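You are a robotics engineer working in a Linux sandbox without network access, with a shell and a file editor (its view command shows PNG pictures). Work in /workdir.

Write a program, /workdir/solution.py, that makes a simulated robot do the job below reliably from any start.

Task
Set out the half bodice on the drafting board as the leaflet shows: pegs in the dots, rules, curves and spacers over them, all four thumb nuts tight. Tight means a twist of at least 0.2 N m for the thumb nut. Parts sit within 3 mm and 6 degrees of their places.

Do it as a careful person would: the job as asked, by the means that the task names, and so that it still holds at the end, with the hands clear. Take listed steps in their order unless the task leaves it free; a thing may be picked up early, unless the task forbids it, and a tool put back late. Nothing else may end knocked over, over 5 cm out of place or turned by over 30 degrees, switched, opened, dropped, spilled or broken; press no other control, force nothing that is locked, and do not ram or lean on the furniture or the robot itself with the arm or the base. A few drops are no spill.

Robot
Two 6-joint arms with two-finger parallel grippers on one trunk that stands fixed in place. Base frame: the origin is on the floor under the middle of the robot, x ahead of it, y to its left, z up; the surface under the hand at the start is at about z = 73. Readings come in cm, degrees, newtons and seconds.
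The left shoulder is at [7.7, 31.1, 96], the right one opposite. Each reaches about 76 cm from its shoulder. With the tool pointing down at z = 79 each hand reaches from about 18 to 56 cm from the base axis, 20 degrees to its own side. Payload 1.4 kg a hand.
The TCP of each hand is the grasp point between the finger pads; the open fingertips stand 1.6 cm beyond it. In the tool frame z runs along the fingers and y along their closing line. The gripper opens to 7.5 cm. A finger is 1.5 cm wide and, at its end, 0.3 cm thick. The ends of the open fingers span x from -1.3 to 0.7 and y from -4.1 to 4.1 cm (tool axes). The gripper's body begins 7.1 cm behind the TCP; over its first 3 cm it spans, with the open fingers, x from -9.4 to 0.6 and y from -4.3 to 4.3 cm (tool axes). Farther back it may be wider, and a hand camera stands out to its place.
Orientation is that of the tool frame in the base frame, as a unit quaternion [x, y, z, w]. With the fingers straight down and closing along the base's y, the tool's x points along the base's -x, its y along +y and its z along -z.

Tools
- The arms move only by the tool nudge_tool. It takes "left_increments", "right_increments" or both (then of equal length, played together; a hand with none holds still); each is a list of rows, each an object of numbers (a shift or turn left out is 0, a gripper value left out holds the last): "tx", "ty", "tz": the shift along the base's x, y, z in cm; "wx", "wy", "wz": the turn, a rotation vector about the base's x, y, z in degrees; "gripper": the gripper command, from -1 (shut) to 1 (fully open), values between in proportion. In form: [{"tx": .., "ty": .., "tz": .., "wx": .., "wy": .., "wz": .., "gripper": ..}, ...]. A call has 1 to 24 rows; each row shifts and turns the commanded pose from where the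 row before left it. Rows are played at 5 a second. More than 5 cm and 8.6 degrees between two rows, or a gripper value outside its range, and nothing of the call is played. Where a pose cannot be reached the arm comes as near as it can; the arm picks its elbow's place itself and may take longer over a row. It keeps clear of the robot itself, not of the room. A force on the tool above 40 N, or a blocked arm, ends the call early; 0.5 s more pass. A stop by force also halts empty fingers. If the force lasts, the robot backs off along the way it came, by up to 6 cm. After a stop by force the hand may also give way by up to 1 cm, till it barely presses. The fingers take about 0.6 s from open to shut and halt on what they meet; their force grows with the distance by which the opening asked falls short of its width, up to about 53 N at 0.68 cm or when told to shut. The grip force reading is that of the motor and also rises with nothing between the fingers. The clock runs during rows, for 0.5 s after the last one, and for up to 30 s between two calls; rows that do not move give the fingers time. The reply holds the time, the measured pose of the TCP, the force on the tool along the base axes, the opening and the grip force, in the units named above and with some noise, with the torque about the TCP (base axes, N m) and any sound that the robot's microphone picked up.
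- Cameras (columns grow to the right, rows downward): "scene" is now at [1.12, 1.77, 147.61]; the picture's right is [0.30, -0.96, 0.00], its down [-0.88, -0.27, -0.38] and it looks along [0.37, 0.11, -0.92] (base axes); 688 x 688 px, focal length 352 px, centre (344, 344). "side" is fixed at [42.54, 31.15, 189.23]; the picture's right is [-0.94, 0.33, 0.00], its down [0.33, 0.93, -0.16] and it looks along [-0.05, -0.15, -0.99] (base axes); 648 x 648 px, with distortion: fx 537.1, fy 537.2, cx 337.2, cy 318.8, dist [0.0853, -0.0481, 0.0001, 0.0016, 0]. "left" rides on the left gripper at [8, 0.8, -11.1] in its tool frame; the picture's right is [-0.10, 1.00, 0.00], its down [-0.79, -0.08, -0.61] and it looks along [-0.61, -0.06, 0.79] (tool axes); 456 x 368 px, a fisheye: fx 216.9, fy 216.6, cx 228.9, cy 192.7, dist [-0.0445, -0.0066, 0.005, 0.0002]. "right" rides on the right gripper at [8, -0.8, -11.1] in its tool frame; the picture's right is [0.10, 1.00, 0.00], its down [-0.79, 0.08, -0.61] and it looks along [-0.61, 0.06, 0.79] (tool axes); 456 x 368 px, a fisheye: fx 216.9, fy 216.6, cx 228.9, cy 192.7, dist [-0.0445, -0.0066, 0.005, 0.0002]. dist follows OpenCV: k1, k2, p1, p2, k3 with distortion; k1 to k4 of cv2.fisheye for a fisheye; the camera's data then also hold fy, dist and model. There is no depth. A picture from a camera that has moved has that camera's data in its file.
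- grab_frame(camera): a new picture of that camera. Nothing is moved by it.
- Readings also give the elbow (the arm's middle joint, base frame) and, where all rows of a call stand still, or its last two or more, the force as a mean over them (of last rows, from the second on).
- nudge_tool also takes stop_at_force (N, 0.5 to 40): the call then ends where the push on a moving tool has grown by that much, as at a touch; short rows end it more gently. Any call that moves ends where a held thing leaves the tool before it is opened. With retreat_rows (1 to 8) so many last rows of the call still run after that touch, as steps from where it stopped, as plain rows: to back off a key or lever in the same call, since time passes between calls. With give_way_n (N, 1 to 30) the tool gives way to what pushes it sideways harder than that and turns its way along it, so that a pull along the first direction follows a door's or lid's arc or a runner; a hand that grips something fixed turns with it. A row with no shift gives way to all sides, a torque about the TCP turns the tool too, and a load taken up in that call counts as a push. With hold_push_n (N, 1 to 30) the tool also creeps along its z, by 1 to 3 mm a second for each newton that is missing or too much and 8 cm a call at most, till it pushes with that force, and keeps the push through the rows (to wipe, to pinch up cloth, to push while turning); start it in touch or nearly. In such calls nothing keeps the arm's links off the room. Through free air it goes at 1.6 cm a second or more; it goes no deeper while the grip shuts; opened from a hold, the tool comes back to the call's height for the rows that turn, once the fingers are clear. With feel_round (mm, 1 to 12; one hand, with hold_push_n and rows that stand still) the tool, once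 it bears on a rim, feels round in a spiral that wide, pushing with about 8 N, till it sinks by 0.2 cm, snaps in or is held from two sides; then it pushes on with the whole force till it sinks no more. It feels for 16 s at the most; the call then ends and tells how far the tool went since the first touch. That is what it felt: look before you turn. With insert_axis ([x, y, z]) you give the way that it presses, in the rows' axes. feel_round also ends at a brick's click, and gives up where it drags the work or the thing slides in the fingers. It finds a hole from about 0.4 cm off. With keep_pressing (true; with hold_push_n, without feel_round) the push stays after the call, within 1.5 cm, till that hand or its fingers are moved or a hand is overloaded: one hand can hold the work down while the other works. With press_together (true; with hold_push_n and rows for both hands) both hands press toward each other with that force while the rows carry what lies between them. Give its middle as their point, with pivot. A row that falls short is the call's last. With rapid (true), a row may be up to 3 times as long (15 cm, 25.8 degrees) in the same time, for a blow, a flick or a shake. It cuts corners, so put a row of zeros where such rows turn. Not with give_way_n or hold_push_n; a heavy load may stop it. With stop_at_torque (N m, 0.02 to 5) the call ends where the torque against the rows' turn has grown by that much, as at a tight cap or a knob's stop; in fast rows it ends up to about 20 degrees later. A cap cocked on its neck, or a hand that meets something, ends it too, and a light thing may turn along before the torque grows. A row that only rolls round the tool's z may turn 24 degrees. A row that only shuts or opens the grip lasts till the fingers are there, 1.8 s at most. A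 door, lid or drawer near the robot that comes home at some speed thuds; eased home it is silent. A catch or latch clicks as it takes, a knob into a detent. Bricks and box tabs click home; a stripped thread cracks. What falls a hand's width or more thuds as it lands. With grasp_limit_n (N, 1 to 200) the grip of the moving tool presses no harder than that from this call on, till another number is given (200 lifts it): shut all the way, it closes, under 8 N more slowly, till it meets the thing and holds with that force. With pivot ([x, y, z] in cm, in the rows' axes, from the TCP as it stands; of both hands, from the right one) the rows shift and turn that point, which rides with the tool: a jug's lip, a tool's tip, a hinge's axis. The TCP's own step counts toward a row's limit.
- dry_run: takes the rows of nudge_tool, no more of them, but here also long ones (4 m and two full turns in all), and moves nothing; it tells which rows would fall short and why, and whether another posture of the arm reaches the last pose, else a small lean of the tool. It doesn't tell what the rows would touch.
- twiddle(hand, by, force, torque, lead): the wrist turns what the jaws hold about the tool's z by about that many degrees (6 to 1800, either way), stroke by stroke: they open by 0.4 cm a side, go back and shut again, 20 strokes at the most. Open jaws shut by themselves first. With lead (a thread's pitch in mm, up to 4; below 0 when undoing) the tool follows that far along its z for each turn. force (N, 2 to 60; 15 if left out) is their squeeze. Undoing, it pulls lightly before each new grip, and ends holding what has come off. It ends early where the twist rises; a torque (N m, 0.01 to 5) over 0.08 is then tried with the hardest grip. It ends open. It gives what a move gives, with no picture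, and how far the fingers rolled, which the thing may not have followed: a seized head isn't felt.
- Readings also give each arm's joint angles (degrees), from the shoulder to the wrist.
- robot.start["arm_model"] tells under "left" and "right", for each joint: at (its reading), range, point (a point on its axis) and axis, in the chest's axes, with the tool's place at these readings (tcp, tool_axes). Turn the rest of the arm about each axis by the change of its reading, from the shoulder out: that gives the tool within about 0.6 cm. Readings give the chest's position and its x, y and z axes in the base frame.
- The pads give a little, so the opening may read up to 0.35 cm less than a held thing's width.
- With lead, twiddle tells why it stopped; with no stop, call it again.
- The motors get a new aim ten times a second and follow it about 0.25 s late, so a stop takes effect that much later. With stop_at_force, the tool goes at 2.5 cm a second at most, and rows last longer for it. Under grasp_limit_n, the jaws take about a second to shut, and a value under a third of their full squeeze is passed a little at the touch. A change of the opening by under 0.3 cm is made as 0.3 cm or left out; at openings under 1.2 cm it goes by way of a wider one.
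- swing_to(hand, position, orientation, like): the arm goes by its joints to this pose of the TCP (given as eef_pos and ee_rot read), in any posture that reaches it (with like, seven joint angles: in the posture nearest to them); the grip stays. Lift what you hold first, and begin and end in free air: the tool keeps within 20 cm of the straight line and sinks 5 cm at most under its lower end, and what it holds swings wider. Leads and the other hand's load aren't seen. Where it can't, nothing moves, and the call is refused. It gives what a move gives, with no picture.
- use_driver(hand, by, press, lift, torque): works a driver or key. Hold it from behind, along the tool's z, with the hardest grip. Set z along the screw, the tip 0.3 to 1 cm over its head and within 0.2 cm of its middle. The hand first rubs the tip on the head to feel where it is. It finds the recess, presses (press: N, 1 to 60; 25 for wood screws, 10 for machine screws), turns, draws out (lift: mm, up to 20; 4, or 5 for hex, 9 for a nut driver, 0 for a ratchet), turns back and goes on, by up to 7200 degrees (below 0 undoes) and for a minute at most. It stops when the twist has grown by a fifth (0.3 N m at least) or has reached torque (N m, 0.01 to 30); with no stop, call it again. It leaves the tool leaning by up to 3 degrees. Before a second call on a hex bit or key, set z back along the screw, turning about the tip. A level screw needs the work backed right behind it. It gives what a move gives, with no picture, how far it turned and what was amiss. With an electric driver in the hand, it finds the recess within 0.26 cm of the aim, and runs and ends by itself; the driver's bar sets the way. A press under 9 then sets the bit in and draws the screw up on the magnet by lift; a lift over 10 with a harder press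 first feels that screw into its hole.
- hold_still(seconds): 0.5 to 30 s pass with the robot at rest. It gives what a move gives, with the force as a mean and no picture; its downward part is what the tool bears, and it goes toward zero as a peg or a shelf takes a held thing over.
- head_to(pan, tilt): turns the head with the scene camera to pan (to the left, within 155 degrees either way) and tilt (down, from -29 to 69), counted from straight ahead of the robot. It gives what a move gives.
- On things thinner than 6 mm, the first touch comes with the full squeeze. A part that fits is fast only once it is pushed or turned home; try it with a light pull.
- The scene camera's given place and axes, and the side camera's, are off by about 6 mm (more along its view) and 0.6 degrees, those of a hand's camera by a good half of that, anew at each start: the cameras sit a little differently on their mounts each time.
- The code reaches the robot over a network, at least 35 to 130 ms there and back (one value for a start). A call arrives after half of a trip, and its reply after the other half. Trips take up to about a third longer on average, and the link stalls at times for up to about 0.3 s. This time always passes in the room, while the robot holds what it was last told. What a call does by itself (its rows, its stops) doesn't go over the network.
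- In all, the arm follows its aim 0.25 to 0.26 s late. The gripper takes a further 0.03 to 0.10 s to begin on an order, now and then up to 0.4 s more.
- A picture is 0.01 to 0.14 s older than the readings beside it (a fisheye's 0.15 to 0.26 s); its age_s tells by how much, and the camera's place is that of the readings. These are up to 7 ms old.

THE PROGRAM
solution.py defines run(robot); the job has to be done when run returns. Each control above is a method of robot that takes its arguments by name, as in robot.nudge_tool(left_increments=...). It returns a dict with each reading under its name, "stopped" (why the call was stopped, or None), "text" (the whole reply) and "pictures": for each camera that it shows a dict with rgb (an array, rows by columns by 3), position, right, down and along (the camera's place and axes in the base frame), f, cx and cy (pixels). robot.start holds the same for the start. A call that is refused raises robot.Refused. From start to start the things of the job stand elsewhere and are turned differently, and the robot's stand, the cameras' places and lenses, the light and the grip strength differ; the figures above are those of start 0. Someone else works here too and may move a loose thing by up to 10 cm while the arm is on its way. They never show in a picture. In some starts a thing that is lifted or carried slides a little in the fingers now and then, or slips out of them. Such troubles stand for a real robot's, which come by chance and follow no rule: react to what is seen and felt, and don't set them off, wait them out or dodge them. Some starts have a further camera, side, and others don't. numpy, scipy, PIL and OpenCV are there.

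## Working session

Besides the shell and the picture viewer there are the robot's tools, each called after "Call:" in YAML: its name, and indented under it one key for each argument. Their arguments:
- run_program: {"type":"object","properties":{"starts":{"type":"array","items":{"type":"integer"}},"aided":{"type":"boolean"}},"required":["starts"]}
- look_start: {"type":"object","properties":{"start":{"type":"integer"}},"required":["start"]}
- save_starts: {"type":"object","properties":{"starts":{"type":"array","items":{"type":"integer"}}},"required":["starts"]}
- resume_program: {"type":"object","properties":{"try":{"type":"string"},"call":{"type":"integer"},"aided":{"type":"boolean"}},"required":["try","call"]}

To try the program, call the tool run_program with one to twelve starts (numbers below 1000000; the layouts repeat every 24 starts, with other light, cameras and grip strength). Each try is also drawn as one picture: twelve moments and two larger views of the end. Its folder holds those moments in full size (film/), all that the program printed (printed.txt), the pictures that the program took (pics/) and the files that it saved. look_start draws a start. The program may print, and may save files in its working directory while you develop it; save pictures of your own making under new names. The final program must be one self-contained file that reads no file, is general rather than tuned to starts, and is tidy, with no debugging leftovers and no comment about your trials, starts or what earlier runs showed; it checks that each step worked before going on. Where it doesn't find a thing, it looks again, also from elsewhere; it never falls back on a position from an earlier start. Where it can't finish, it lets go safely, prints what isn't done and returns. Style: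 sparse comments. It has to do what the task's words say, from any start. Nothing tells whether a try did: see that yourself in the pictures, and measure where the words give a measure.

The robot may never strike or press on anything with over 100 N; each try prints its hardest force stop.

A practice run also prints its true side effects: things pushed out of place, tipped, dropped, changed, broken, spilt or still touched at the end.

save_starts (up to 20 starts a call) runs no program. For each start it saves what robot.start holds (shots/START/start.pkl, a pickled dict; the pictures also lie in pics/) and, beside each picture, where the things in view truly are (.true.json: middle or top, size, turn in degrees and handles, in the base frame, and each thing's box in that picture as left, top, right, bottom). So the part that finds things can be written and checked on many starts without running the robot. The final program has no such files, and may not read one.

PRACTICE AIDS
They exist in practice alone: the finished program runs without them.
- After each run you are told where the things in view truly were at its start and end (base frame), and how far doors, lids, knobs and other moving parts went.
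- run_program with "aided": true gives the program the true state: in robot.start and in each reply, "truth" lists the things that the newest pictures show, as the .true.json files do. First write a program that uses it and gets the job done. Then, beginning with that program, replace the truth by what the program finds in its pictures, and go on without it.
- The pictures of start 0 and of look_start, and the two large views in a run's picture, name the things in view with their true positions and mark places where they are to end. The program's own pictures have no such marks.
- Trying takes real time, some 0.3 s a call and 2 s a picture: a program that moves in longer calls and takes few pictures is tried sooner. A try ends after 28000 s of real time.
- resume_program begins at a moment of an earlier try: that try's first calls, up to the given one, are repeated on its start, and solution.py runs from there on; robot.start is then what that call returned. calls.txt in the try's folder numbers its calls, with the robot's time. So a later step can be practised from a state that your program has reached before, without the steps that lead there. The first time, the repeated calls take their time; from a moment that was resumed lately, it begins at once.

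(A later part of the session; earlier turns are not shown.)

View /workdir/runs/044_start98/film.png

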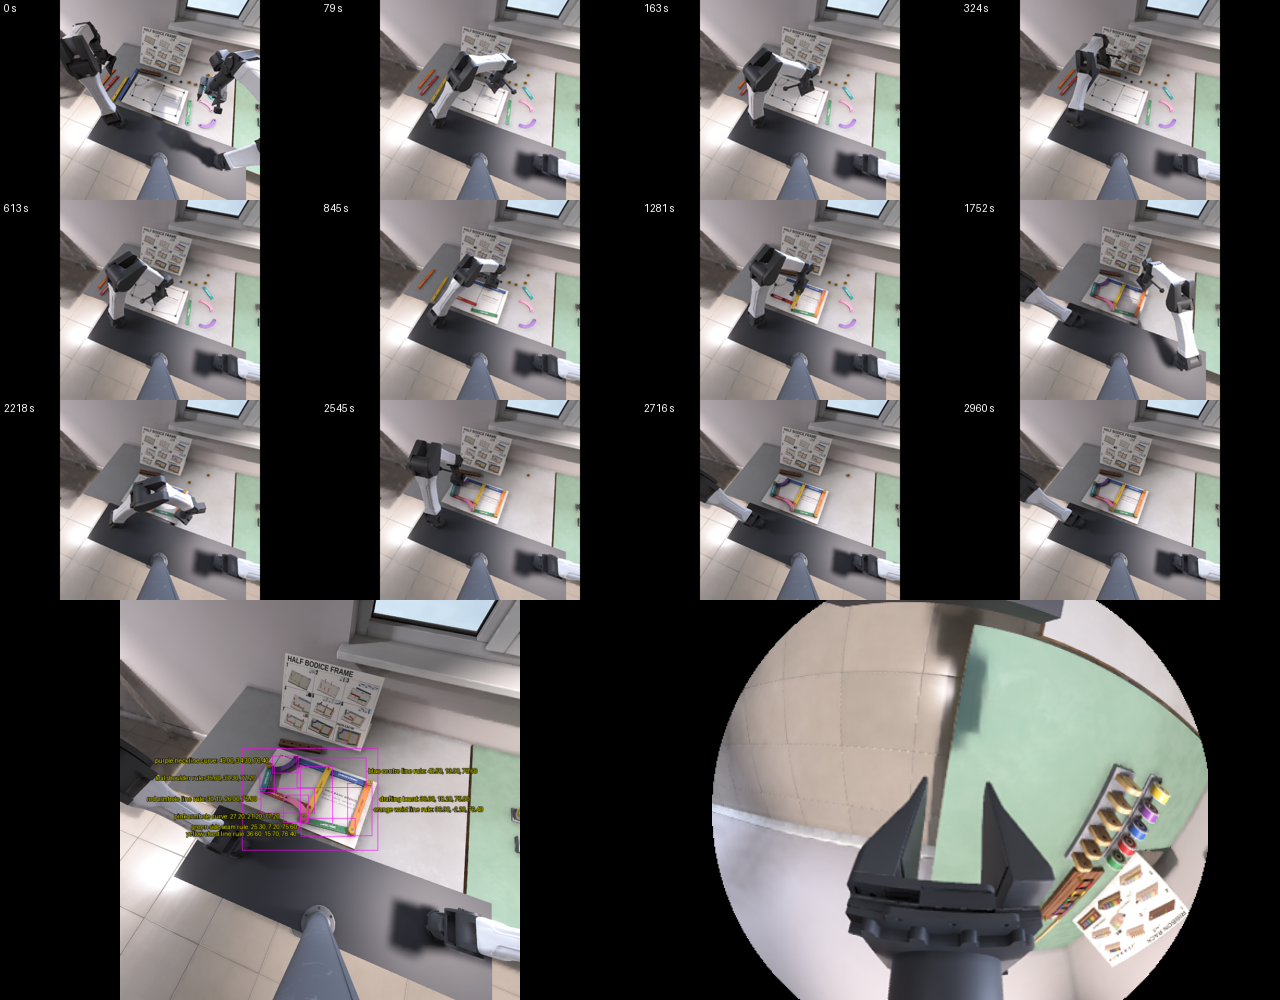

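```bash
cd /workdir && ls && wc -l src/*.py && cat final.sh mk.sh && ls -d */ | head -80
```

```text
__pycache__
an1.py
an10.py
an11.py
an12.py
an13.py
an14.py
an15.py
an16.py
an17.py
an18.py
an19.py
an2.py
an20.py
an21.py
an22.py
an23.py
an24.py
an25.py
an26.py
an27.py
an28.py
an29.py
an3.py
an30.py
an31.py
an32.py
an33.py
an34.py
an35.py
an36.py
an37.py
an38.py
an4.py
an40.py
an41.py
an42.py
an43.py
an44.py
an45.py
an46.py
an47.py
an48.py
an49.py
an5.py
an50.py
an51.py
an52.py
an53.py
an54.py
an55.py
an56.py
an57.py
an58.py
an59.py
an6.py
an60.py
an61.py
an62.py
an63.py
an64.py
an65.py
an66.py
an7.py
an8.py
an9.py
blob.py
cam.py
ck.py
dev.py
devnote.py
discs.pkl
e1.py
e2.py
e3.py
ed.py
exp1.py
exp10.py
exp11.py
exp12.py
exp13.py
exp14.py
exp15.py
exp16.py
exp17.py
exp18.py
exp19.py
exp2.py
exp20.py
exp21.py
exp22.py
exp23.py
exp3.py
exp4.py
exp5.py
exp6.py
exp7.py
exp8.py
exp9.py
final.sh
kin.py
ln.sh
main.py
mk.sh
mont.py
notes.txt
pics
rs.sh
runs
shots
sm.py
solution.py
src
src_031
src_033
src_034
src_036
src_040
src_041
src_042
src_043
start0
t1.py
tab.py
trk.py
v
vm.py
vn.py
   141 src/a_geom.py
    96 src/b_kin.py
   167 src/c_parts.py
   267 src/d_pic.py
   229 src/e_arm.py
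   365 src/f_table.py
   240 src/g_plan.py
   310 src/h_stock.py
   382 src/i_hands.py
    82 src/j_job.py
  2279 total
#!/bin/sh
cat src/*.py | grep -v '#D$' > solution.py
python3 -c "import solution" && python3 -m pyflakes solution.py 2>/dev/null
wc solution.py
#!/bin/sh
cat src/*.py "$@" > solution.py
__pycache__/
pics/
runs/
shots/
src/
src_031/
src_033/
src_034/
src_036/
src_040/
src_041/
src_042/
src_043/
start0/
v/
```

```bash
cd /workdir && wc -c src/*.py && cat src/a_geom.py src/b_kin.py src/c_parts.py
```

```text
  3427 src/a_geom.py
  4181 src/b_kin.py
  8247 src/c_parts.py
 13769 src/d_pic.py
 12372 src/e_arm.py
 18837 src/f_table.py
 13002 src/g_plan.py
 17858 src/h_stock.py
 19844 src/i_hands.py
  3607 src/j_job.py
115144 total
import cv2
import numpy as np
from scipy.ndimage import gaussian_filter
from scipy.optimize import least_squares
from scipy.spatial.transform import Rotation

rad, deg, norm, inv = np.radians, np.degrees, np.linalg.norm, np.linalg.inv
UP = np.array([0.0, 0.0, 1.0])


class Trouble(Exception):
    """A step did not work out."""


# ---------------------------------------------------------------- geometry (cm, radians)

def rot(v):
    return Rotation.from_rotvec(v).as_matrix()


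def rotvec(R):
    return Rotation.from_matrix(R).as_rotvec()


def about(axis, angle):
    """Rotation matrices about x, y or z (0, 1, 2) for an array of angles."""
    angle = np.asarray(angle, float)
    R = np.zeros(angle.shape + (3, 3))
    i, j = (axis + 1) % 3, (axis + 2) % 3
    R[..., axis, axis] = 1
    R[..., i, i] = R[..., j, j] = np.cos(angle)
    R[..., j, i] = np.sin(angle)
    R[..., i, j] = -np.sin(angle)
    return R


def pose(R=np.eye(3), p=(0, 0, 0)):
    T = np.zeros(np.broadcast_shapes(np.shape(R)[:-2], np.shape(p)[:-1]) + (4, 4))
    T[..., :3, :3], T[..., :3, 3], T[..., 3, 3] = R, p, 1
    return T


def vec(*parts):
    return np.stack(np.broadcast_arrays(*parts), -1).astype(float)


def flat(x, y, z, yaw):
    return pose(about(2, yaw), vec(x, y, z))


def shift(p):
    return pose(p=np.asarray(p, float))


def lift(z):
    return shift(vec(0, 0, z))


def apply(T, X):
    origin = T[:3, 3] if T.ndim == 2 else T[..., None, :3, 3]
    return np.asarray(X, float) @ np.swapaxes(T[..., :3, :3], -1, -2) + origin


def move(R, v):
    return np.einsum("...ij,...j->...i", R, np.asarray(v, float))


def yaw_of(T):
    return np.arctan2(T[..., 1, 0], T[..., 0, 0])


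def levelled(T, z):
    return flat(T[0, 3], T[1, 3], z, yaw_of(T))


def lean_of(T):
    return np.arccos(np.clip(T[..., 2, 2], -1, 1))


def tilt_of(T):
    """How far a tool's fingers lean away from its camera."""
    return np.arctan2(-T[..., 2, 0], -T[..., 2, 2])


def askew(T):
    return lean_of(T) > 0.01


def apart(A, B):
    return norm(A[:2, 3] - B[:2, 3])


def wrap(a):
    return (a + np.pi) % (2 * np.pi) - np.pi


def unit(v):
    return v / (norm(v, axis=-1, keepdims=True) + 1e-12)


def between(A, B, t):
    w = rotvec(B[:3, :3] @ A[:3, :3].T)
    return pose(rot(np.outer(t, w)) @ A[:3, :3], A[:3, 3] + np.outer(t, B[:3, 3] - A[:3, 3]))


def eased(n):
    t = np.arange(1, n + 1) / n
    return t * t * (3 - 2 * t)


def pointing(yaw, tilt=0.0):
    """Tool orientation with level jaws, the fingers leaning away from the camera by tilt."""
    return about(2, yaw) @ about(1, np.pi - np.asarray(tilt))


def resample(points, step):
    """Evenly spaced points along a polyline, and its direction at each."""
    points = np.asarray(points, float)
    s = np.r_[0, np.cumsum(norm(np.diff(points, axis=0), axis=1))]
    n = max(1, round(s[-1] / step))
    at = (np.arange(n) + 0.5) * s[-1] / n

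    def point(t):
        return np.stack([np.interp(t, s, c) for c in points.T], -1)

    return point(at), unit(point(at + 0.05) - point(at - 0.05))


def ring(centre, radius, n):
    a = (np.arange(n) + 0.5) * 2 * np.pi / n
    return centre + radius * vec(np.cos(a), np.sin(a), 0), vec(-np.sin(a), np.cos(a), 0)


def joined(pairs):
    return [np.concatenate(column) for column in zip(*pairs)]


def box(half_x, half_y):
    return vec(half_x * np.array([-1, 1, 1, -1, -1]), half_y * np.array([-1, -1, 1, 1, -1]), 0)


# ---------------------------------------------------------------- the robot's build
# Joints: heading, shoulder, elbow, wrist pitch, wrist roll, spin.

SHOULDER, UPPER, FORE, WRIST, HAND = np.array(
    [[2.0, 0, 0], [0, 0, 26.4], [-6.0, 0, 24.5], [0, 0, 7.4], [4.46, 0, 16.6]])
LOW, HIGH = rad([-125, -50, 26, -83, -65, -114]), rad([125, 108, 162, 85, 65, 114])
LEAST_BEND = rad(11)
STIFFNESS = np.array([8000, 8000, 8000, 1000, 1000, 1000])  # N cm/rad
BACKLASH = rad([0.175, 0.08, 0.03, 0.07, 0.09, 0.09])
FRICTION = rad([0.37, 1.1, 0.65, 0.6, 0.6, 0.55]) + BACKLASH
PAD = np.array([[0.0, 0.0, 1.2]])
PLATE_X, PLATE_Y, PLATE_Z = 16.4, 41.5, (84.0, 86.2)
TIP_FRONT, TIP_BACK, TIP_Z = 0.65, -0.6, 1.6
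# A finger's sections: z, the x of its back edge, its thickness.
FINGER = [(1.6, -0.6, 0.25), (1.0, -1.1, 0.33), (0.3, -1.8, 0.42), (-0.5, -2.5, 0.53), (-1.3, -3.3, 0.65),
          (-2.5, -4.4, 1.1), (-4.2, -6.0, 1.7), (-7.0, -9.4, 2.5)]


def chain(q):
    """Joint axes, joint places and tool pose, from the foot of the arm."""
    R1 = about(2, q[..., 0])
    R2, R3, R4 = (R1 @ about(1, q[..., 1:k].sum(-1)) for k in (2, 3, 4))
    R5 = R4 @ about(0, q[..., 4])
    R6 = R5 @ about(2, q[..., 5])
    p2 = move(R1, SHOULDER)
    p3 = p2 + move(R2, UPPER)
    p4 = p3 + move(R3, FORE)
    p5 = p4 + move(R4, WRIST)
    axes = np.stack([R1[..., 2], R1[..., 1], R1[..., 1], R1[..., 1], R4[..., 0], R5[..., 2]], -2)
    return axes, np.stack([0 * p2, p2, p3, p4, p5, p5], -2), pose(R6, p5 + move(R6, HAND))


def jacobian(q, points):
    """How points given in the tool's frame move with each joint: points x 3 x 6."""
    axes, places, T = chain(q)
    return np.swapaxes(np.cross(axes, apply(T, points)[:, None] - places), 1, 2)


def unchain(T):
    R = T[..., :3, :3]
    w = T[..., :3, 3] - move(R, HAND)
    heading = np.arctan2(w[..., 1], w[..., 0])
    L = about(2, -heading) @ R
    roll = -np.arcsin(np.clip(L[..., 1, 2], -1, 1))
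    pitch = np.arctan2(L[..., 0, 2], L[..., 2, 2]) % (2 * np.pi)
    spin = np.arctan2(L[..., 1, 0], L[..., 1, 1])
    x = np.hypot(w[..., 0], w[..., 1]) - SHOULDER[0] - WRIST[2] * np.sin(pitch)
    z = w[..., 2] - WRIST[2] * np.cos(pitch)
    a, b = norm(UPPER), norm(FORE)
    bend = np.arccos(np.clip((x * x + z * z - a * a - b * b) / (2 * a * b), -1, np.cos(LEAST_BEND)))
    shoulder = np.arctan2(x, z) - np.arctan2(b * np.sin(bend), a + b * np.cos(bend))
    elbow = bend - np.arctan2(FORE[0], FORE[2])
    return np.stack([heading, shoulder, elbow, pitch - shoulder - elbow, roll, spin], -1)


def slack(q):
    """Degrees left to the nearest joint limit."""
    return deg(np.minimum(q - LOW, HIGH - q).min(-1))


def finger_points(opening, sections=FINGER, sides=(-1, 1)):
    return np.array([(x, side * (opening / 2 + y), z) for z, back, thick in sections for side in sides
                     for y in (0, thick) for x in np.linspace(TIP_FRONT, back, 3 if z > -1 else 5)])


def lowest_corner(T, opening):
    """The height of the lowest corner of the fingertips, for a tool pose."""
    return apply(T, finger_points(opening, FINGER[:1]))[..., 2].min(-1)


def off_plate(X, under=-np.inf):
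    """How far each set of points keeps from the plate that the arms stand on."""
    x, y, z = np.moveaxis(X, -1, 0)
    return np.where(z > under, np.max([x - PLATE_X, np.abs(y) - PLATE_Y, z - PLATE_Z[1]], 0), np.inf).min(-1)


def behind_plate(eye, X):
    """Which points that plate hides from eye."""
    hidden = False
    for z in PLATE_Z:
        t = (z - eye[..., 2]) / (X[..., 2] - eye[..., 2] + 1e-9)
        x, y = (eye[..., k] + t * (X[..., k] - eye[..., k]) for k in (0, 1))
        hidden = hidden | (t > 0) & (t < 1) & (x < PLATE_X + 0.2) & (np.abs(y) < PLATE_Y)
    return hidden


def grid(*axes):
    return np.stack(np.meshgrid(*axes, indexing="ij"), -1).reshape(-1, len(axes)).astype(float)


HOUSING = grid(np.linspace(-9.4, 0.6, 5), np.linspace(-4.3, 4.3, 4), (-7.1, -10))
LENS = np.array([8, 0, -11.1])
CAMERA = grid((-1.5, 1.5), (-1.5, 0, 1.5), (0, 1.5, 3)) @ about(1, rad(142.3)).T + LENS
BODY = np.vstack([HOUSING, CAMERA, grid((-8, -1), (-3.5, 3.5), (-16, -24)), vec((6, 3.5, 1), 0, (-13, -13.5, -14))])


# ---------------------------------------------------------------- the kit
# The pattern is drafted in inches: u from the nape to the waist, v from the centre line outward.

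TABLE, TOP, THICK = 73.0, 75.2, 0.8
BOARD = box(23.5, 15.0)
RACK = box(10.0, 1.6)
RACK_TOP = 74.8
PEG_LENGTH, PEG_IN_RACK, PEG_DEPTH = 4.6, 73.5, 1.5
GOLD, WOOD = 72, 42
# How far each hue may stray downward and upward.
HUE_GAPS = {4: (45, 20), 31: (18, 14), WOOD: (25, 20), 52: (14, 16), GOLD: (24, 30), 76: (17, 35), 170: (50, 32),
            214: (32, 26), 251: (26, 32), 300: (32, 42)}


def spot(u, v):
    return vec((np.asarray(u) - 8) * 2.54, (4.75 - np.asarray(v)) * 2.54, 0)


DOTS = dict(neck=spot(3, 0), chest=spot(9, 0), shoulder=spot(1, 7.5), mid=spot(5, 7.5), arm=spot(9, 7.5))
STUDS = dict(nape=spot(0, 3.5), under=spot(9, 9.5), side=spot(16, 8.5), waist=spot(16, 0))
STUD_HEIGHT = dict(nape=3.6, under=3.6, side=2.8, waist=2.8)
PINS = {**DOTS, **STUDS}
QUARTER = np.linspace(0, np.pi / 2, 40)
NECKLINE = spot(3 * np.cos(QUARTER), 3.5 * np.sin(QUARTER))
ARMHOLE = spot(5 + 4 * np.sin(QUARTER), 9.5 - 2 * np.cos(QUARTER))


def drawn_lines():
    strokes = [((0, 0), (16, 0)), ((0, 0), (0, 7.5)), ((0, 7.5), (5, 7.5)), ((7, 7.5), (9, 7.5)), ((9, 0), (9, 9)),
               ((9, 9.5), (16, 8.5)), ((16, 0), (16, 8.5)), ((0.25, 4.5), (1, 7.5))]
    X, D = joined([resample([spot(*a), spot(*b)], 0.5) for a, b in strokes])
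    clear = norm(X[:, None] - list(PINS.values()), axis=2).min(1) > 1.1
    return X[clear], D[clear]


LINES = drawn_lines()
DOT_RIMS = joined([ring(dot, 0.75, 14) for dot in DOTS.values()])
BOARD_RIM = resample(BOARD, 0.8)


class Slab:
    """A flat part: a band of even width along a spine, with holes. Its origin is the middle of its underside."""

    def __init__(self, hue, spine, holes, width, corner, height=THICK, collar=0.0):
        self.hue, self.width, self.height, self.collar = hue, width, height, collar
        self.round = len(spine) == 1
        self.spine, ways = (np.array(spine), vec([1], 0, 0)) if self.round else resample(spine, 0.5)
        self.home = self.spine.mean(0)
        self.spine, self.holes = self.spine - self.home, np.array(holes) - self.home
        self.headings = np.arctan2(ways[:, 1], ways[:, 0])
        r, c = width / 2, width / 2 - corner
        arc = corner * vec(np.sin(QUARTER), -np.cos(QUARTER), 0) + (c, -c, 0)
        cap = np.vstack([arc, arc[::-1] * (1, -1, 1)])
        side = r * np.cross(ways, UP)
        loop = np.vstack([self.spine + side, apply(flat(*self.holes[-1], self.headings[-1]), cap),
                          (self.spine - side)[::-1], apply(flat(*self.holes[0], self.headings[0] + np.pi), cap)])
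        self.outline, self.ways = resample(np.vstack([loop, loop[:1]]), 0.2 if self.round else 0.35)
        straight = not self.round and np.ptp(self.headings) < 0.01
        self.reversible = straight and len(holes) > 1 and norm(self.holes + self.holes[::-1]) < 0.1
        self.lopsided = straight and not self.reversible
        self.core = np.vstack([self.spine, self.holes]) + UP * height / 2
        self.middle = UP * (collar + height) / 2
        self.hull = np.vstack([self.outline + height * UP, self.outline + collar * UP, self.outline * (0.55 if collar else 1)])

    def silhouette(self, eye):
        """The outline as seen from eye: where a wall shows, its farther edge."""
        wall = np.sum((eye - self.outline) * np.cross(self.ways, UP), 1) * eye[2] > 0
        X, D = self.outline + np.outer(np.where(wall, self.collar, self.height), UP), self.ways * np.sign(eye[2])
        if self.round and norm(eye[:2]) > abs(eye[2]):
            z = np.outer(np.linspace(self.collar, self.height, 6)[1:-1], UP)
            turn = np.arccos(self.width / 2 / max(norm(eye[:2]), self.width))
            flanks = [about(2, side * turn) @ unit(eye * (1, 1, 0)) * self.width / 2 for side in (1, -1)]
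            return joined([(X, D), (z + flanks[0], 0 * z + UP), (z + flanks[1], 0 * z - UP)])
        return X, D

    def wall_top(self, eye):
        wall = (np.sum(unit((eye - self.outline) * (1, 1, 0)) * np.cross(self.ways, UP), 1) > 0.4) & (eye[2] > 0)
        return self.outline[wall] + UP * self.height, self.ways[wall]

    def hole_rims(self, eye):
        X, D = joined([ring(hole + UP * self.height * (eye[2] > 0), 0.46, 12) for hole in self.holes])
        return X, -D * np.sign(eye[2])

    def creases(self, eye):
        """All edges of a round part that show from eye."""
        near = np.cross(self.ways, UP) @ unit(eye) > 0.2
        X, D = self.outline[near], self.ways[near]
        edges = [self.silhouette(eye), (X + UP * (self.height if eye[2] > 0 else self.collar), D)]
        if abs(unit(eye)[2]) > 0.3:
            edges.append(ring(UP * self.height * (eye[2] > 0), 0.42, 20))
            edges += [(0.55 * X[::2] + z * UP, D[::2]) for z in (0, self.collar) if eye[2] < 0 < self.collar]
        return joined(edges)


class Peg:
    hue, width, height, round, lopsided = GOLD, 0.8, PEG_LENGTH, True, False
    core = vec(0, 0, np.linspace(0.2, 4.4, 9))
    outline = ring(0, 0.4, 12)[0]
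    holes, middle = np.zeros((1, 3)), UP * PEG_LENGTH / 2
    hull = np.vstack([outline + PEG_LENGTH * UP, outline])

    @staticmethod
    def silhouette(eye):
        """The sides and the top as seen from eye."""
        near = unit(eye * (1, 1, 0))
        right = np.cross(UP, near)
        z = np.outer(np.linspace(0.7, 3.9, 14), UP)
        a = np.linspace(-0.9, 0.9, 5)[:, None]
        out, way = np.cos(a) * near + np.sin(a) * right, np.cos(a) * right - np.sin(a) * near
        return joined([(z + 0.4 * right, 0 * z + UP), (z - 0.4 * right, 0 * z - UP), (PEG_LENGTH * UP - 0.24 * out, -way)])

    @staticmethod
    def tip(eye):
        """The outline of the chamfered tip."""
        right, a = unit(np.cross(UP, eye)), np.linspace(-0.6, 0.6, 9)[:, None]
        ways = np.cos(a) * np.cross(right, unit(eye)) + np.sin(a) * right
        end, shoulder = 0.21 * unit(ways * (1, 1, 0)), 0.4 * unit(ways * (1, 1, 0)) + 0.35 * UP
        return np.where(np.sum((end - shoulder) * ways, 1)[:, None] > 0, end, shoulder), np.cross(unit(eye), ways)


def rule(hue, *pins):
    return Slab(hue, [PINS[pins[0]], PINS[pins[-1]]], [PINS[p] for p in pins], 2.6, 0.5), pins


def curve(hue, line, *pins):
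    return Slab(hue, line, [PINS[p] for p in pins], 2.4, 1.2), pins


PARTS = dict(green=rule(170, "under", "side"), red=rule(31, "shoulder", "mid", "arm"),
             blue=rule(251, "neck", "chest", "waist"), orange=rule(52, "waist", "side"),
             yellow=rule(76, "chest", "arm", "under"), purple=curve(300, NECKLINE, "neck", "nape"),
             pink=curve(4, ARMHOLE, "mid", "under"), teal=rule(214, "nape", "shoulder"))
PEG = Peg()
SPACER = Slab(None, [0 * UP], [0 * UP], 2.2, 1.1)
NUT = Slab(GOLD, [0 * UP], [0 * UP], 2.76, 1.38, 1.4, 0.5)


def tipped(shape, lean):
    """The pose of a round thing that leans so far, resting on the ground with its middle over the origin."""
    T = pose(about(1, lean)) @ shift(-shape.middle)
    return lift(-apply(T, shape.hull)[..., 2].min(-1)) @ T


class Place:
    """Where something is to end, and the mouths where it meets its pins or its hole, in the board's frame."""

    def __init__(self, name, shape, pins, level):
        self.name, self.shape = name, shape
        self.pose = shift((PINS[pins[0]] if shape.round else shape.home) + level * UP)
        tops = [0 if shape is PEG else STUD_HEIGHT.get(pin, PEG_LENGTH - PEG_DEPTH) for pin in pins]
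        self.studs = np.array([pin in STUDS for pin in pins])
        self.mouths = np.array([PINS[pin] for pin in pins]) + np.outer(tops, UP)


def layer(level, *names):
    return [Place(f"the {name} part", *PARTS[name], level * THICK) for name in names]


def on_pins(what, shape, **levels):
    return [Place(f"the {what} at the {pin} point", shape, [pin], level * THICK) for pin, level in levels.items()]


STEPS = (on_pins("peg", PEG, **dict.fromkeys(DOTS, -PEG_DEPTH / THICK)) + layer(0, "green", "red", "blue")
         + on_pins("spacer", SPACER, nape=0, shoulder=1, mid=1) + layer(1, "orange", "yellow", "purple")
         + layer(2, "pink", "teal") + on_pins("thumb nut", NUT, waist=2, side=2, nape=3, under=3))
```

```bash
cd /workdir && cat src/i_hands.py
```

```text
# ---------------------------------------------------------------- taking and putting

SLIDES = [(0.4, 0), (-0.4, 0), (0.8, 0), (-0.8, 0), (0, 3), (0, -3), (0, 6), (0, -6)]
PECKS = vec((0, 0, 1, -1, 0, 0, 2, -2), (0, 0, 0, 0, 0.8, -0.8, 0, 0), 0) * 0.12


def gripped(grip, start, tool):
    """A part's pose in the tool's frame once the jaws have squared it up between them."""
    off = shift(-PAD[0]) @ inv(start @ grip) @ tool @ shift(PAD[0])
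    kept = pose(about(1, rotvec(off[:3, :3])[1]), off[:3, 3] * (1, 0, 1))
    return inv(grip @ shift(PAD[0]) @ kept @ shift(-PAD[0]))


def turned_like(shape, T, model):
    """T, turned as near to model as the part's symmetry allows."""
    if shape.round and not askew(T):
        return flat(*T[:3, 3], yaw_of(model))
    turned = T @ turns(shape)
    return turned[norm((turned - model)[:, :3, :3], axis=(1, 2)).argmin()]


def underside(shape, T):
    return apply(T, shape.hull)[:, 2].min()


def holding(arm, shape):
    return abs(arm.opening - shape.width + 0.12) < 0.35


class Hands(Stock):
    def approach(self, leg, thing):
        """Bring the fingertips just over a thing, by sight. Gives its pose; None if it lies otherwise than planned."""
        arm, shape = leg.arm, thing.shape
        opening = 0 if leg.kind == "drag" else gape(shape)
        tips = lowest_corner(leg.start @ leg.grip, opening)
        depth = apply(leg.start, shape.hull)[:, 2].max() - tips
        self.travel(arm, lift(max(CARRY - tips, depth + 2.5)) @ leg.start @ leg.grip, opening)
        arm.hold()
        self.sight(arm, thing, True)
        for attempt in range(5):
            start = turned_like(shape, thing.pose, leg.start)
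            if (apart(start, leg.start) > 1.5 or norm(rotvec((inv(start) @ leg.start)[:3, :3])) > rad(10)
                    or slack(arm.solve(start @ leg.grip)) < -2):
                self.rise(arm)
                return None
            T = lift(depth + 0.8) @ start @ leg.grip
            if attempt == 4 or attempt and norm((apply(T, PAD) - apply(arm.tool, PAD))[:, :2]) < 0.25:
                return start
            if attempt:
                arm.line(lift(2) @ T, rest=0)
            arm.line(T, rest=3)
            if not self.relief(thing).screens(start @ leg.grip):
                self.sight(arm, thing, False)

    @staticmethod
    def come_down(arm, T):
        """Land at T from above; the joints' friction is taken up better each time."""
        for attempt in range(3):
            if attempt:
                arm.line(lift(1.8) @ T, rest=0)
            arm.line(T, speed=1.3, rest=3)
            note("land", (apply(arm.tool, PAD) - apply(T, PAD))[0] * 10)  #D
            if norm((apply(arm.tool, PAD) - apply(T, PAD))[0, :2]) < 0.25:
                return

    def take(self, leg, thing, start):
        """Grip a thing, with the fingertips down on what it stands on, and lift it."""
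        arm, shape = leg.arm, thing.shape
        T = start @ leg.grip
        ground = lowest_corner(T, gape(shape))
        grounded = self.relief(thing).depth(apply(T, finger_points(gape(shape), FINGER[:1])), 0) > -0.12
        self.come_down(arm, arm.raised(T, 0.45 * grounded, PAD))
        over = arm.touch(ground) if grounded else 0
        if over > 0.6:
            self.lose(thing, start)
            raise Trouble(f"the fingers came down on something beside the {thing.name}")
        arm.hold(5, opening=0)
        note("grip", thing.name, "over", over, "off", (apply(arm.tool, PAD) - apply(T, PAD))[0] * 10, "width", arm.opening)  #D
        if not holding(arm, shape):
            self.lose(thing, start)
            raise Trouble(f"the fingers did not close on the {thing.name}")
        settled = lift((grounded and over > -0.6) * (ground - lowest_corner(arm.tool, arm.opening))) @ arm.tool
        arm.gripped = gripped(leg.grip, start, settled)
        arm.load, arm.origin = (thing, arm.gripped), settled @ arm.gripped
        thing.lifted = True
        if shape is PEG:
            arm.line(lift(2.2) @ arm.tool, speed=0.7, rest=0, free=False)
        self.rise(arm)

    def drag(self, leg, thing, start):
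        arm, way = leg.arm, (leg.end - leg.start)[:3, 3]
        T = start @ leg.grip
        self.come_down(arm, arm.raised(T, 0.45, PAD))
        over = arm.touch(lowest_corner(T, 0))
        note("drag", over, way, (arm.tool - T)[:3, 3] * 10)  #D
        arm.line(shift(way - 0.8 * UP) @ arm.tool, speed=0.6, rest=1, free=False)
        note("dragged", (arm.tool - T)[:3, 3] - way, arm.reply[arm.hand + "_ft_force"])  #D
        self.lose(thing, shift(way) @ start)
        self.rise(arm)

    def rise(self, arm):
        T = arm.tool
        lowest = apply(T, PAD)[0, 2] - 0.5 if arm.load is None else underside(arm.load[0].shape, T @ arm.load[1])
        if lowest < CARRY - 0.5:
            arm.line(lift(CARRY - lowest) @ T, rest=0)

    def let_go(self, arm, opening):
        arm.load = None
        arm.hold(4, opening=opening)
        self.rise(arm)

    @staticmethod
    def see_peg(arm):
        """A peg is loose in the rack, so its tip may hang to one side. Brass behind it lengthens it, so it is seen from two places."""
        tool, (peg, held), slides = arm.tool, arm.load, []
        ahead = about(2, yaw_of(tool))[:, 0]
        for aside in (2, 0):
            arm.line(tool @ shift((0, aside * np.sign(tool[0, 1]), 0)), rest=3)
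            picture = arm.look()
            slides.append(picture.peg_tip(arm.tool @ held, ahead))
        T, slide = arm.tool @ held, np.clip(min(slides), -1, 1)
        T = pose(rot(np.cross(ahead, UP) * slide / PEG_LENGTH) @ T[:3, :3], T[:3, 3] + slide * ahead)
        note("held", picture, peg, T, 1.0, 0, "slide", slide * 10, "lean", deg(ahead @ T[:3, 2]), np.array(slides) * 10)  #D
        truth_note("peg")  #D
        arm.load = peg, inv(arm.tool) @ T
        return picture

    @staticmethod
    def see_load(arm, picture):
        """Measure how the load sits in the fingers; it may have slid or tipped between the pads."""
        thing, tool = arm.load[0], arm.tool
        shape = thing.shape
        frame = pose(about(2, yaw_of(tool)), apply(tool, PAD)[0])
        doubt = (rad(0.4), rad(1.2), 1e-4 if shape.round else rad(0.7), 0.2, 0.1, 0.04)

        def refit(start):
            return fit_part([picture], shape, start, frame, doubt, (3, 2, 1.5))

        expected, moved = tool @ arm.gripped, False
        T, share, count = refit(expected)
        if share <= 0.92:
            starts = [frame @ pose(about(1, rad(tip)), (slide, 0, 0)) @ inv(frame) @ expected for slide, tip in SLIDES]
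            rival = max(map(refit, starts), key=lambda result: result[2])
            moved = (0.75 if shape.round else 0.9) * rival[2] - 3 > count
            if moved:
                unslid = refit(shift(frame[:3, 0] * (frame[:3, 0] @ (expected - rival[0])[:3, 3])) @ rival[0])
                T, share, count = rival if rival[2] > unslid[2] + 4 else unslid
        note("held", picture, thing, T, share, count, [int(moved)], "moved", (inv(frame) @ T @ inv(expected) @ frame)[:3, 3] * 10, deg(rotvec((inv(frame) @ T @ inv(expected) @ frame)[:3, :3])))  #D
        if share > (0.36 if shape is SPACER else 0.45):
            arm.load = thing, inv(tool) @ T
            if moved:
                arm.gripped = arm.load[1]

    def check_load(self, arm):
        thing = arm.load[0]
        if not holding(arm, thing.shape):
            raise Trouble(f"the {thing.name} slipped out of the fingers")
        tumbled = thing.shape.round and askew(thing.pose)
        if thing.shape is PEG and not tumbled and (arm.tool @ arm.load[1])[2, 3] > TOP + 1.8:
            return self.see_peg(arm)
        picture = arm.look()
        if thing.shape is not PEG and not tumbled:
            self.see_load(arm, picture)
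        return picture

    def inspect(self, arm, board):
        """From one picture: how the load sits in the fingers, and where the board is. board is where it was last seen."""
        thing, picture = arm.load[0], self.check_load(arm)
        hide_thing(picture, thing.shape, arm.tool @ arm.load[1])
        self.hide_known(picture, thing)
        seen = self.see_board(picture)
        note("board", picture, None, seen, *picture.quality[:2], "moved", None if seen is None else apply(seen @ inv(self.board), arm.tool[:3, 3]) * 10 - arm.tool[:3, 3] * 10)  #D
        if seen is None and picture.shows(apply(self.board, LINES[0])).sum() > 80:
            raise Trouble("the board is not where it was")
        return board if seen is None else seen

    def carry_over(self, arm, T):
        self.travel(arm, lift(max(CARRY - underside(arm.load[0].shape, T), 3)) @ T @ inv(arm.load[1]))
        arm.hold()

    def lay_down(self, arm, end):
        thing = arm.load[0]
        self.carry_over(arm, end)
        self.check_load(arm)
        arm.line(lift(2.0 if thing.shape is PEG else 1.0) @ end @ inv(arm.load[1]))
        self.push_down(arm, end)
        if askew(thing.pose):
            self.lose(thing, end)
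        else:
            thing.pose = levelled(arm.tool @ arm.load[1], end[2, 3])
        self.let_go(arm, gape(thing.shape))

    def line_up(self, arm, board, entry, mouths):
        """Bring the load's holes right over the mouths, by sight. Gives the board's pose as last seen."""
        shape = arm.load[0].shape
        gap = 0.5 + 0.022 * norm(mouths[-1] - mouths[0])
        for attempt in range(7):
            points, targets = apply(arm.load[1], shape.holes), apply(board, mouths)
            step, _, miss = arm.wrist_step(points, targets)
            over = (apply(arm.tool, points) - targets)[:, 2].min()
            note("aim", "step", deg(step), "miss", miss * 10, "over", over)  #D
            if not 0.5 * gap < over < gap + 0.7 or np.abs(step).max() > rad(1.5):
                hover = arm.raised(board @ entry @ inv(arm.load[1]), gap, points)
                if over < gap + 1.5:
                    arm.line(lift(2) @ hover, rest=0)
                arm.line(hover, rest=3)
            elif miss < 0.07 or attempt == 6:
                break
            else:
                arm.trim(points, targets, 0.04)
            board = self.inspect(arm, board)
        return board

    def seat(self, leg, thing, place):
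        """Bring the held thing's holes onto the pins, or a peg's tip into its hole."""
        arm, shape = leg.arm, thing.shape
        end = inv(self.board) @ leg.end
        order = norm((apply(end, shape.holes)[:, None] - place.mouths)[..., :2], axis=2).argmin(1)
        mouths = place.mouths[order] - 0.05 * UP
        span = mouths[-1] - mouths[0]
        entry = pose(rot(np.cross(span, UP) * span[2] / (span @ span + 1e-9)) @ end[:3, :3])
        entry[:3, 3] = (mouths - apply(entry, shape.holes))[[0, -1]].mean(0)
        self.carry_over(arm, leg.end)
        board = self.inspect(arm, self.board)
        for peck in PECKS @ about(2, yaw_of(leg.end @ leg.grip) - yaw_of(board)).T:
            board = self.line_up(arm, board, shift(peck) @ entry, mouths + peck)
            points, targets = apply(arm.load[1], shape.holes), apply(board, mouths)
            z = targets[:, 2].mean()
            depth = z - arm.dip(points.mean(0), z - 0.55)
            shallowest = (targets - apply(arm.tool, points))[:, 2].min()
            note("dip", depth, shallowest, arm.arc_misses(arm.q, points, targets).ravel() * 10, arm.reply[arm.hand + "_ft_force"])  #D
            if shape is NUT and depth > 0.07 and self.catch_thread(arm, board @ end, z):
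                return board @ end
            if shape is not NUT and depth > 0.25 and self.push_home(arm, board @ end, z, shape.holes[place.studs[order]]):
                return board @ end
            arm.look(); note("MISSED", thing.name); truth_note(thing.name)  #D
            height = apply(arm.tool, points)[:, 2].mean()
            if z - height < 0.55:
                higher = inv(arm.tool) @ lift(0.7 * np.clip(shallowest - 0.08, -0.4, 0.4)) @ arm.tool
                arm.gripped, arm.load = higher @ arm.gripped, (thing, higher @ arm.load[1])
            arm.line(lift(z + 3 - height) @ arm.tool, rest=2)
            board = self.inspect(arm, board)
        raise Trouble(f"the {thing.name} does not go on")

    def push_down(self, arm, goal):
        """Lower the load to goal in short steps. Gives how far over it the load stops."""
        held = arm.load[1]
        left = (arm.tool @ held)[2, 3] - goal[2, 3]
        for _ in range(8):
            arm.line(lift(max(left - 1.1, -0.5)) @ goal @ inv(held), speed=0.6, rest=1, free=False)
            before, left = left, (arm.tool @ held)[2, 3] - goal[2, 3]
            note("down", left, (inv(goal) @ arm.tool @ held)[:2, 3] * 10, deg(rotvec((inv(goal) @ arm.tool @ held)[:3, :3])), arm.reply[arm.hand + "_ft_force"])  #D
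            if left > before - 0.15 or left < 0.05:
                break
        return left

    def push_home(self, arm, goal, z, on_studs):
        """Push the load down from the mouths at height z. A hole may catch on a stud's ledge and has to be rocked off it."""
        if arm.load[0].shape is PEG:
            return self.push_down(arm, lift(0.2) @ goal) < 0.4 and apart(arm.tool @ arm.load[1], goal) < 0.5
        left, held = self.push_down(arm, goal), arm.load[1]
        for force in (4, 6, 7) if len(on_studs) and goal[2, 3] + left < z - 0.55 else ():
            arm.look(); truth_note(arm.load[0].name)  #D
            for point in apply(held, on_studs):
                arm.rock(point, force)
            note("rocked", force, (arm.tool @ held)[2, 3] - goal[2, 3], (inv(goal) @ arm.tool @ held)[:2, 3] * 10)  #D
            if apart(arm.tool @ held, goal) > 0.9:
                return False
            left = self.push_down(arm, goal)
            if left < 0.2:
                break
        return left < 0.3 and apart(arm.tool @ held, goal) < 0.5

    def catch_thread(self, arm, seat, stud_top):
        """Turn the held nut with a light push. True if it has sunk onto its stud."""
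        held = arm.load[1]
        yaws = turning_room(arm, self.relief(arm.load[0]), seat, inv(held))
        height = stud_top - seat[2, 3]
        wind(arm, seat, inv(held), yaws[-1] if len(yaws) else nut_yaw(arm, seat) - 0.5, (height - 0.5, height - 0.8), free=False)
        sunk = stud_top - (arm.tool @ held)[2, 3]
        note("thread", sunk, (inv(seat) @ arm.tool @ held)[:2, 3] * 10, arm.reply[arm.hand + "_ft_force"], arm.reply[arm.hand + "_moment"])  #D
        return sunk > 0.25 and apart(arm.tool @ held, seat) < 0.5

    def confirm(self, arm, thing):
        """Let go, and look whether the thing lies in its place."""
        shape = thing.shape
        self.let_go(arm, shape.width + 0.8)
        for _ in range(2):
            arm.hold()
            picture = arm.look()
            fingers = picture.open.copy()
            self.hide_known(picture)
            board = self.see_board(picture)
            goal = (self.board if board is None else board) @ thing.place.pose
            picture.open = fingers
            doubt = (rad(1), rad(1), 1e-4 if shape.round else rad(1), 0.2, 0.2, 0.2)
            T, share, count = fit_part([picture], shape, goal, goal, doubt, (4, 2.5, 1.5), TOP)
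            note("confirm", picture, thing, T, share, count, board is not None, (inv(goal) @ T)[:3, 3] * 10, deg(rotvec((inv(goal) @ T)[:3, :3])))  #D
            truth_note(thing.name)  #D
            if share > (0.55 if shape is PEG else least_share(shape)) or thing.tight:
                return
            arm.line(lift(4) @ arm.tool)
        self.lose(thing, thing.pose)
        raise Trouble(f"the {thing.name} does not lie in its place")

    def run_down(self, thing):
        """Screw a nut down, stroke by stroke, and tighten it."""
        relief, seat, (G, own) = self.relief(thing), thing.pose, grips(NUT)
        options = [(arm, grip, turning_room(arm, relief, seat, grip), cost + 0.7 * arm.parked)
                   for arm in self.arms for grip, cost in zip(G, own)]
        arm, grip, yaws, _ = min(options, key=lambda option: option[3] + 80 / (len(option[2]) + 0.01))
        if len(yaws) < 5:
            raise Trouble("there is no room to turn the nut")
        yaws = yaws[thing.spared:max(len(yaws) - thing.spared, thing.spared + 4)]
        note("strokes", arm.hand, deg(tilt_of(grip)), deg(yaws[0] - yaws[-1]), deg(arm.solve(round_nut(seat, yaws[[0, -1]], grip))).round().tolist())  #D
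        if apart(arm.tool @ inv(grip), seat) > 0.5 or abs(arm.tool[2, 2] - grip[2, 2]) > 0.01 or not holding(arm, NUT):
            self.clear_hands()
            self.travel(arm, round_nut(seat, yaws[0], grip, 4.5), gape(NUT) + 1.2)
            arm.line(round_nut(seat, yaws[0], grip), speed=1.0)
        snug, begun = False, thing.turned
        while thing.turned < begun + rad(3000):
            if not any(wind(arm, seat, grip, yaws[0], rapid=True, rest=2, free=thing.turned < rad(500), regrip=gape(NUT) + 0.5) for _ in range(2)):
                thing.spared += 2
                raise Trouble("the hand could not swing round the nut")
            note("back", (arm.tool @ inv(grip))[:3, 3] - seat[:3, 3], arm.opening)  #D
            if not holding(arm, NUT):
                self.confirm(arm, thing)
                raise Trouble("the fingers missed the nut")
            if snug and tighten(arm, seat, grip):
                thing.tight = True
                return arm
            brisk = thing.turned + yaws[0] - yaws[-1] < rad(1850)
            snug = not wind(arm, seat, grip, yaws[-1], rapid=brisk, rest=0, free=False, stop_at_torque=0.25)
            thing.turned += yaws[0] - nut_yaw(arm, seat)
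            note("cw", deg(thing.turned), (arm.tool @ inv(grip))[:3, 3] - seat[:3, 3], arm.opening, arm.reply[arm.hand + "_ft_force"], arm.reply[arm.hand + "_moment"])  #D
        raise Trouble("the nut does not get tight")

    def set_aside(self, arm):
        """Lay the load on the bare board, or else back where it came from."""
        thing, held = arm.load
        self.rise(arm)
        self.follow_board(self.scene())
        relief = self.relief(thing)
        costs, ends = grip_costs(arm, relief, thing.shape, resting_places(self.board, relief, thing.shape), inv(held)[None], gape(thing.shape))
        self.lay_down(arm, ends[costs.argmin(), 0] if np.isfinite(costs).any() else arm.origin)

    def clear_hands(self):
        for arm in self.arms:
            if arm.load is not None and holding(arm, arm.load[0].shape):
                self.set_aside(arm)
            elif not arm.parked:
                if arm.load is not None:
                    self.lose(arm.load[0], arm.tool @ arm.load[1])
                self.let_go(arm, arm.opening + 1 if arm.opening > 0.4 else 0)


def nut_yaw(arm, seat):
    x, y = seat[:2, 3] - arm.foot[:2]
    return np.arctan2(y, x) + wrap(yaw_of(arm.tool) + np.pi - np.arctan2(y, x))


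def wind(arm, seat, grip, yaw, heights=(NUT_HOLD, NUT_HOLD), rapid=False, rest=1, **options):
    """Swing the hand round a stud."""
    start = nut_yaw(arm, seat)
    n = int(abs(deg(yaw - start)) / (14 if rapid else 7.5)) + 2
    t = (np.arange(1, n + 1) / n + eased(n)) / 2 if rapid else np.linspace(0.04, 1, n)
    path = round_nut(seat, start + t * (yaw - start), grip, np.interp(t, (0, 1), heights))
    return arm.follow(arm.solve(path), rest, rapid=rapid, **options)


def tighten(arm, seat, grip):
    """Turn on in small steps till the wrist feels twice the twist that is asked for, on top of its own friction."""
    start, twists = nut_yaw(arm, seat), []
    for step in rad(np.arange(2, 30, 2)):
        arm.follow([arm.solve(round_nut(seat, start - step, grip))], free=False)
        twists.append(arm.reply[arm.hand + "_moment"][2])
        if min(twists[-2:]) > 0.5 and len(twists) > 1:
            break
    note("tighten", twists)  #D
    return max(twists) > 0.42
```

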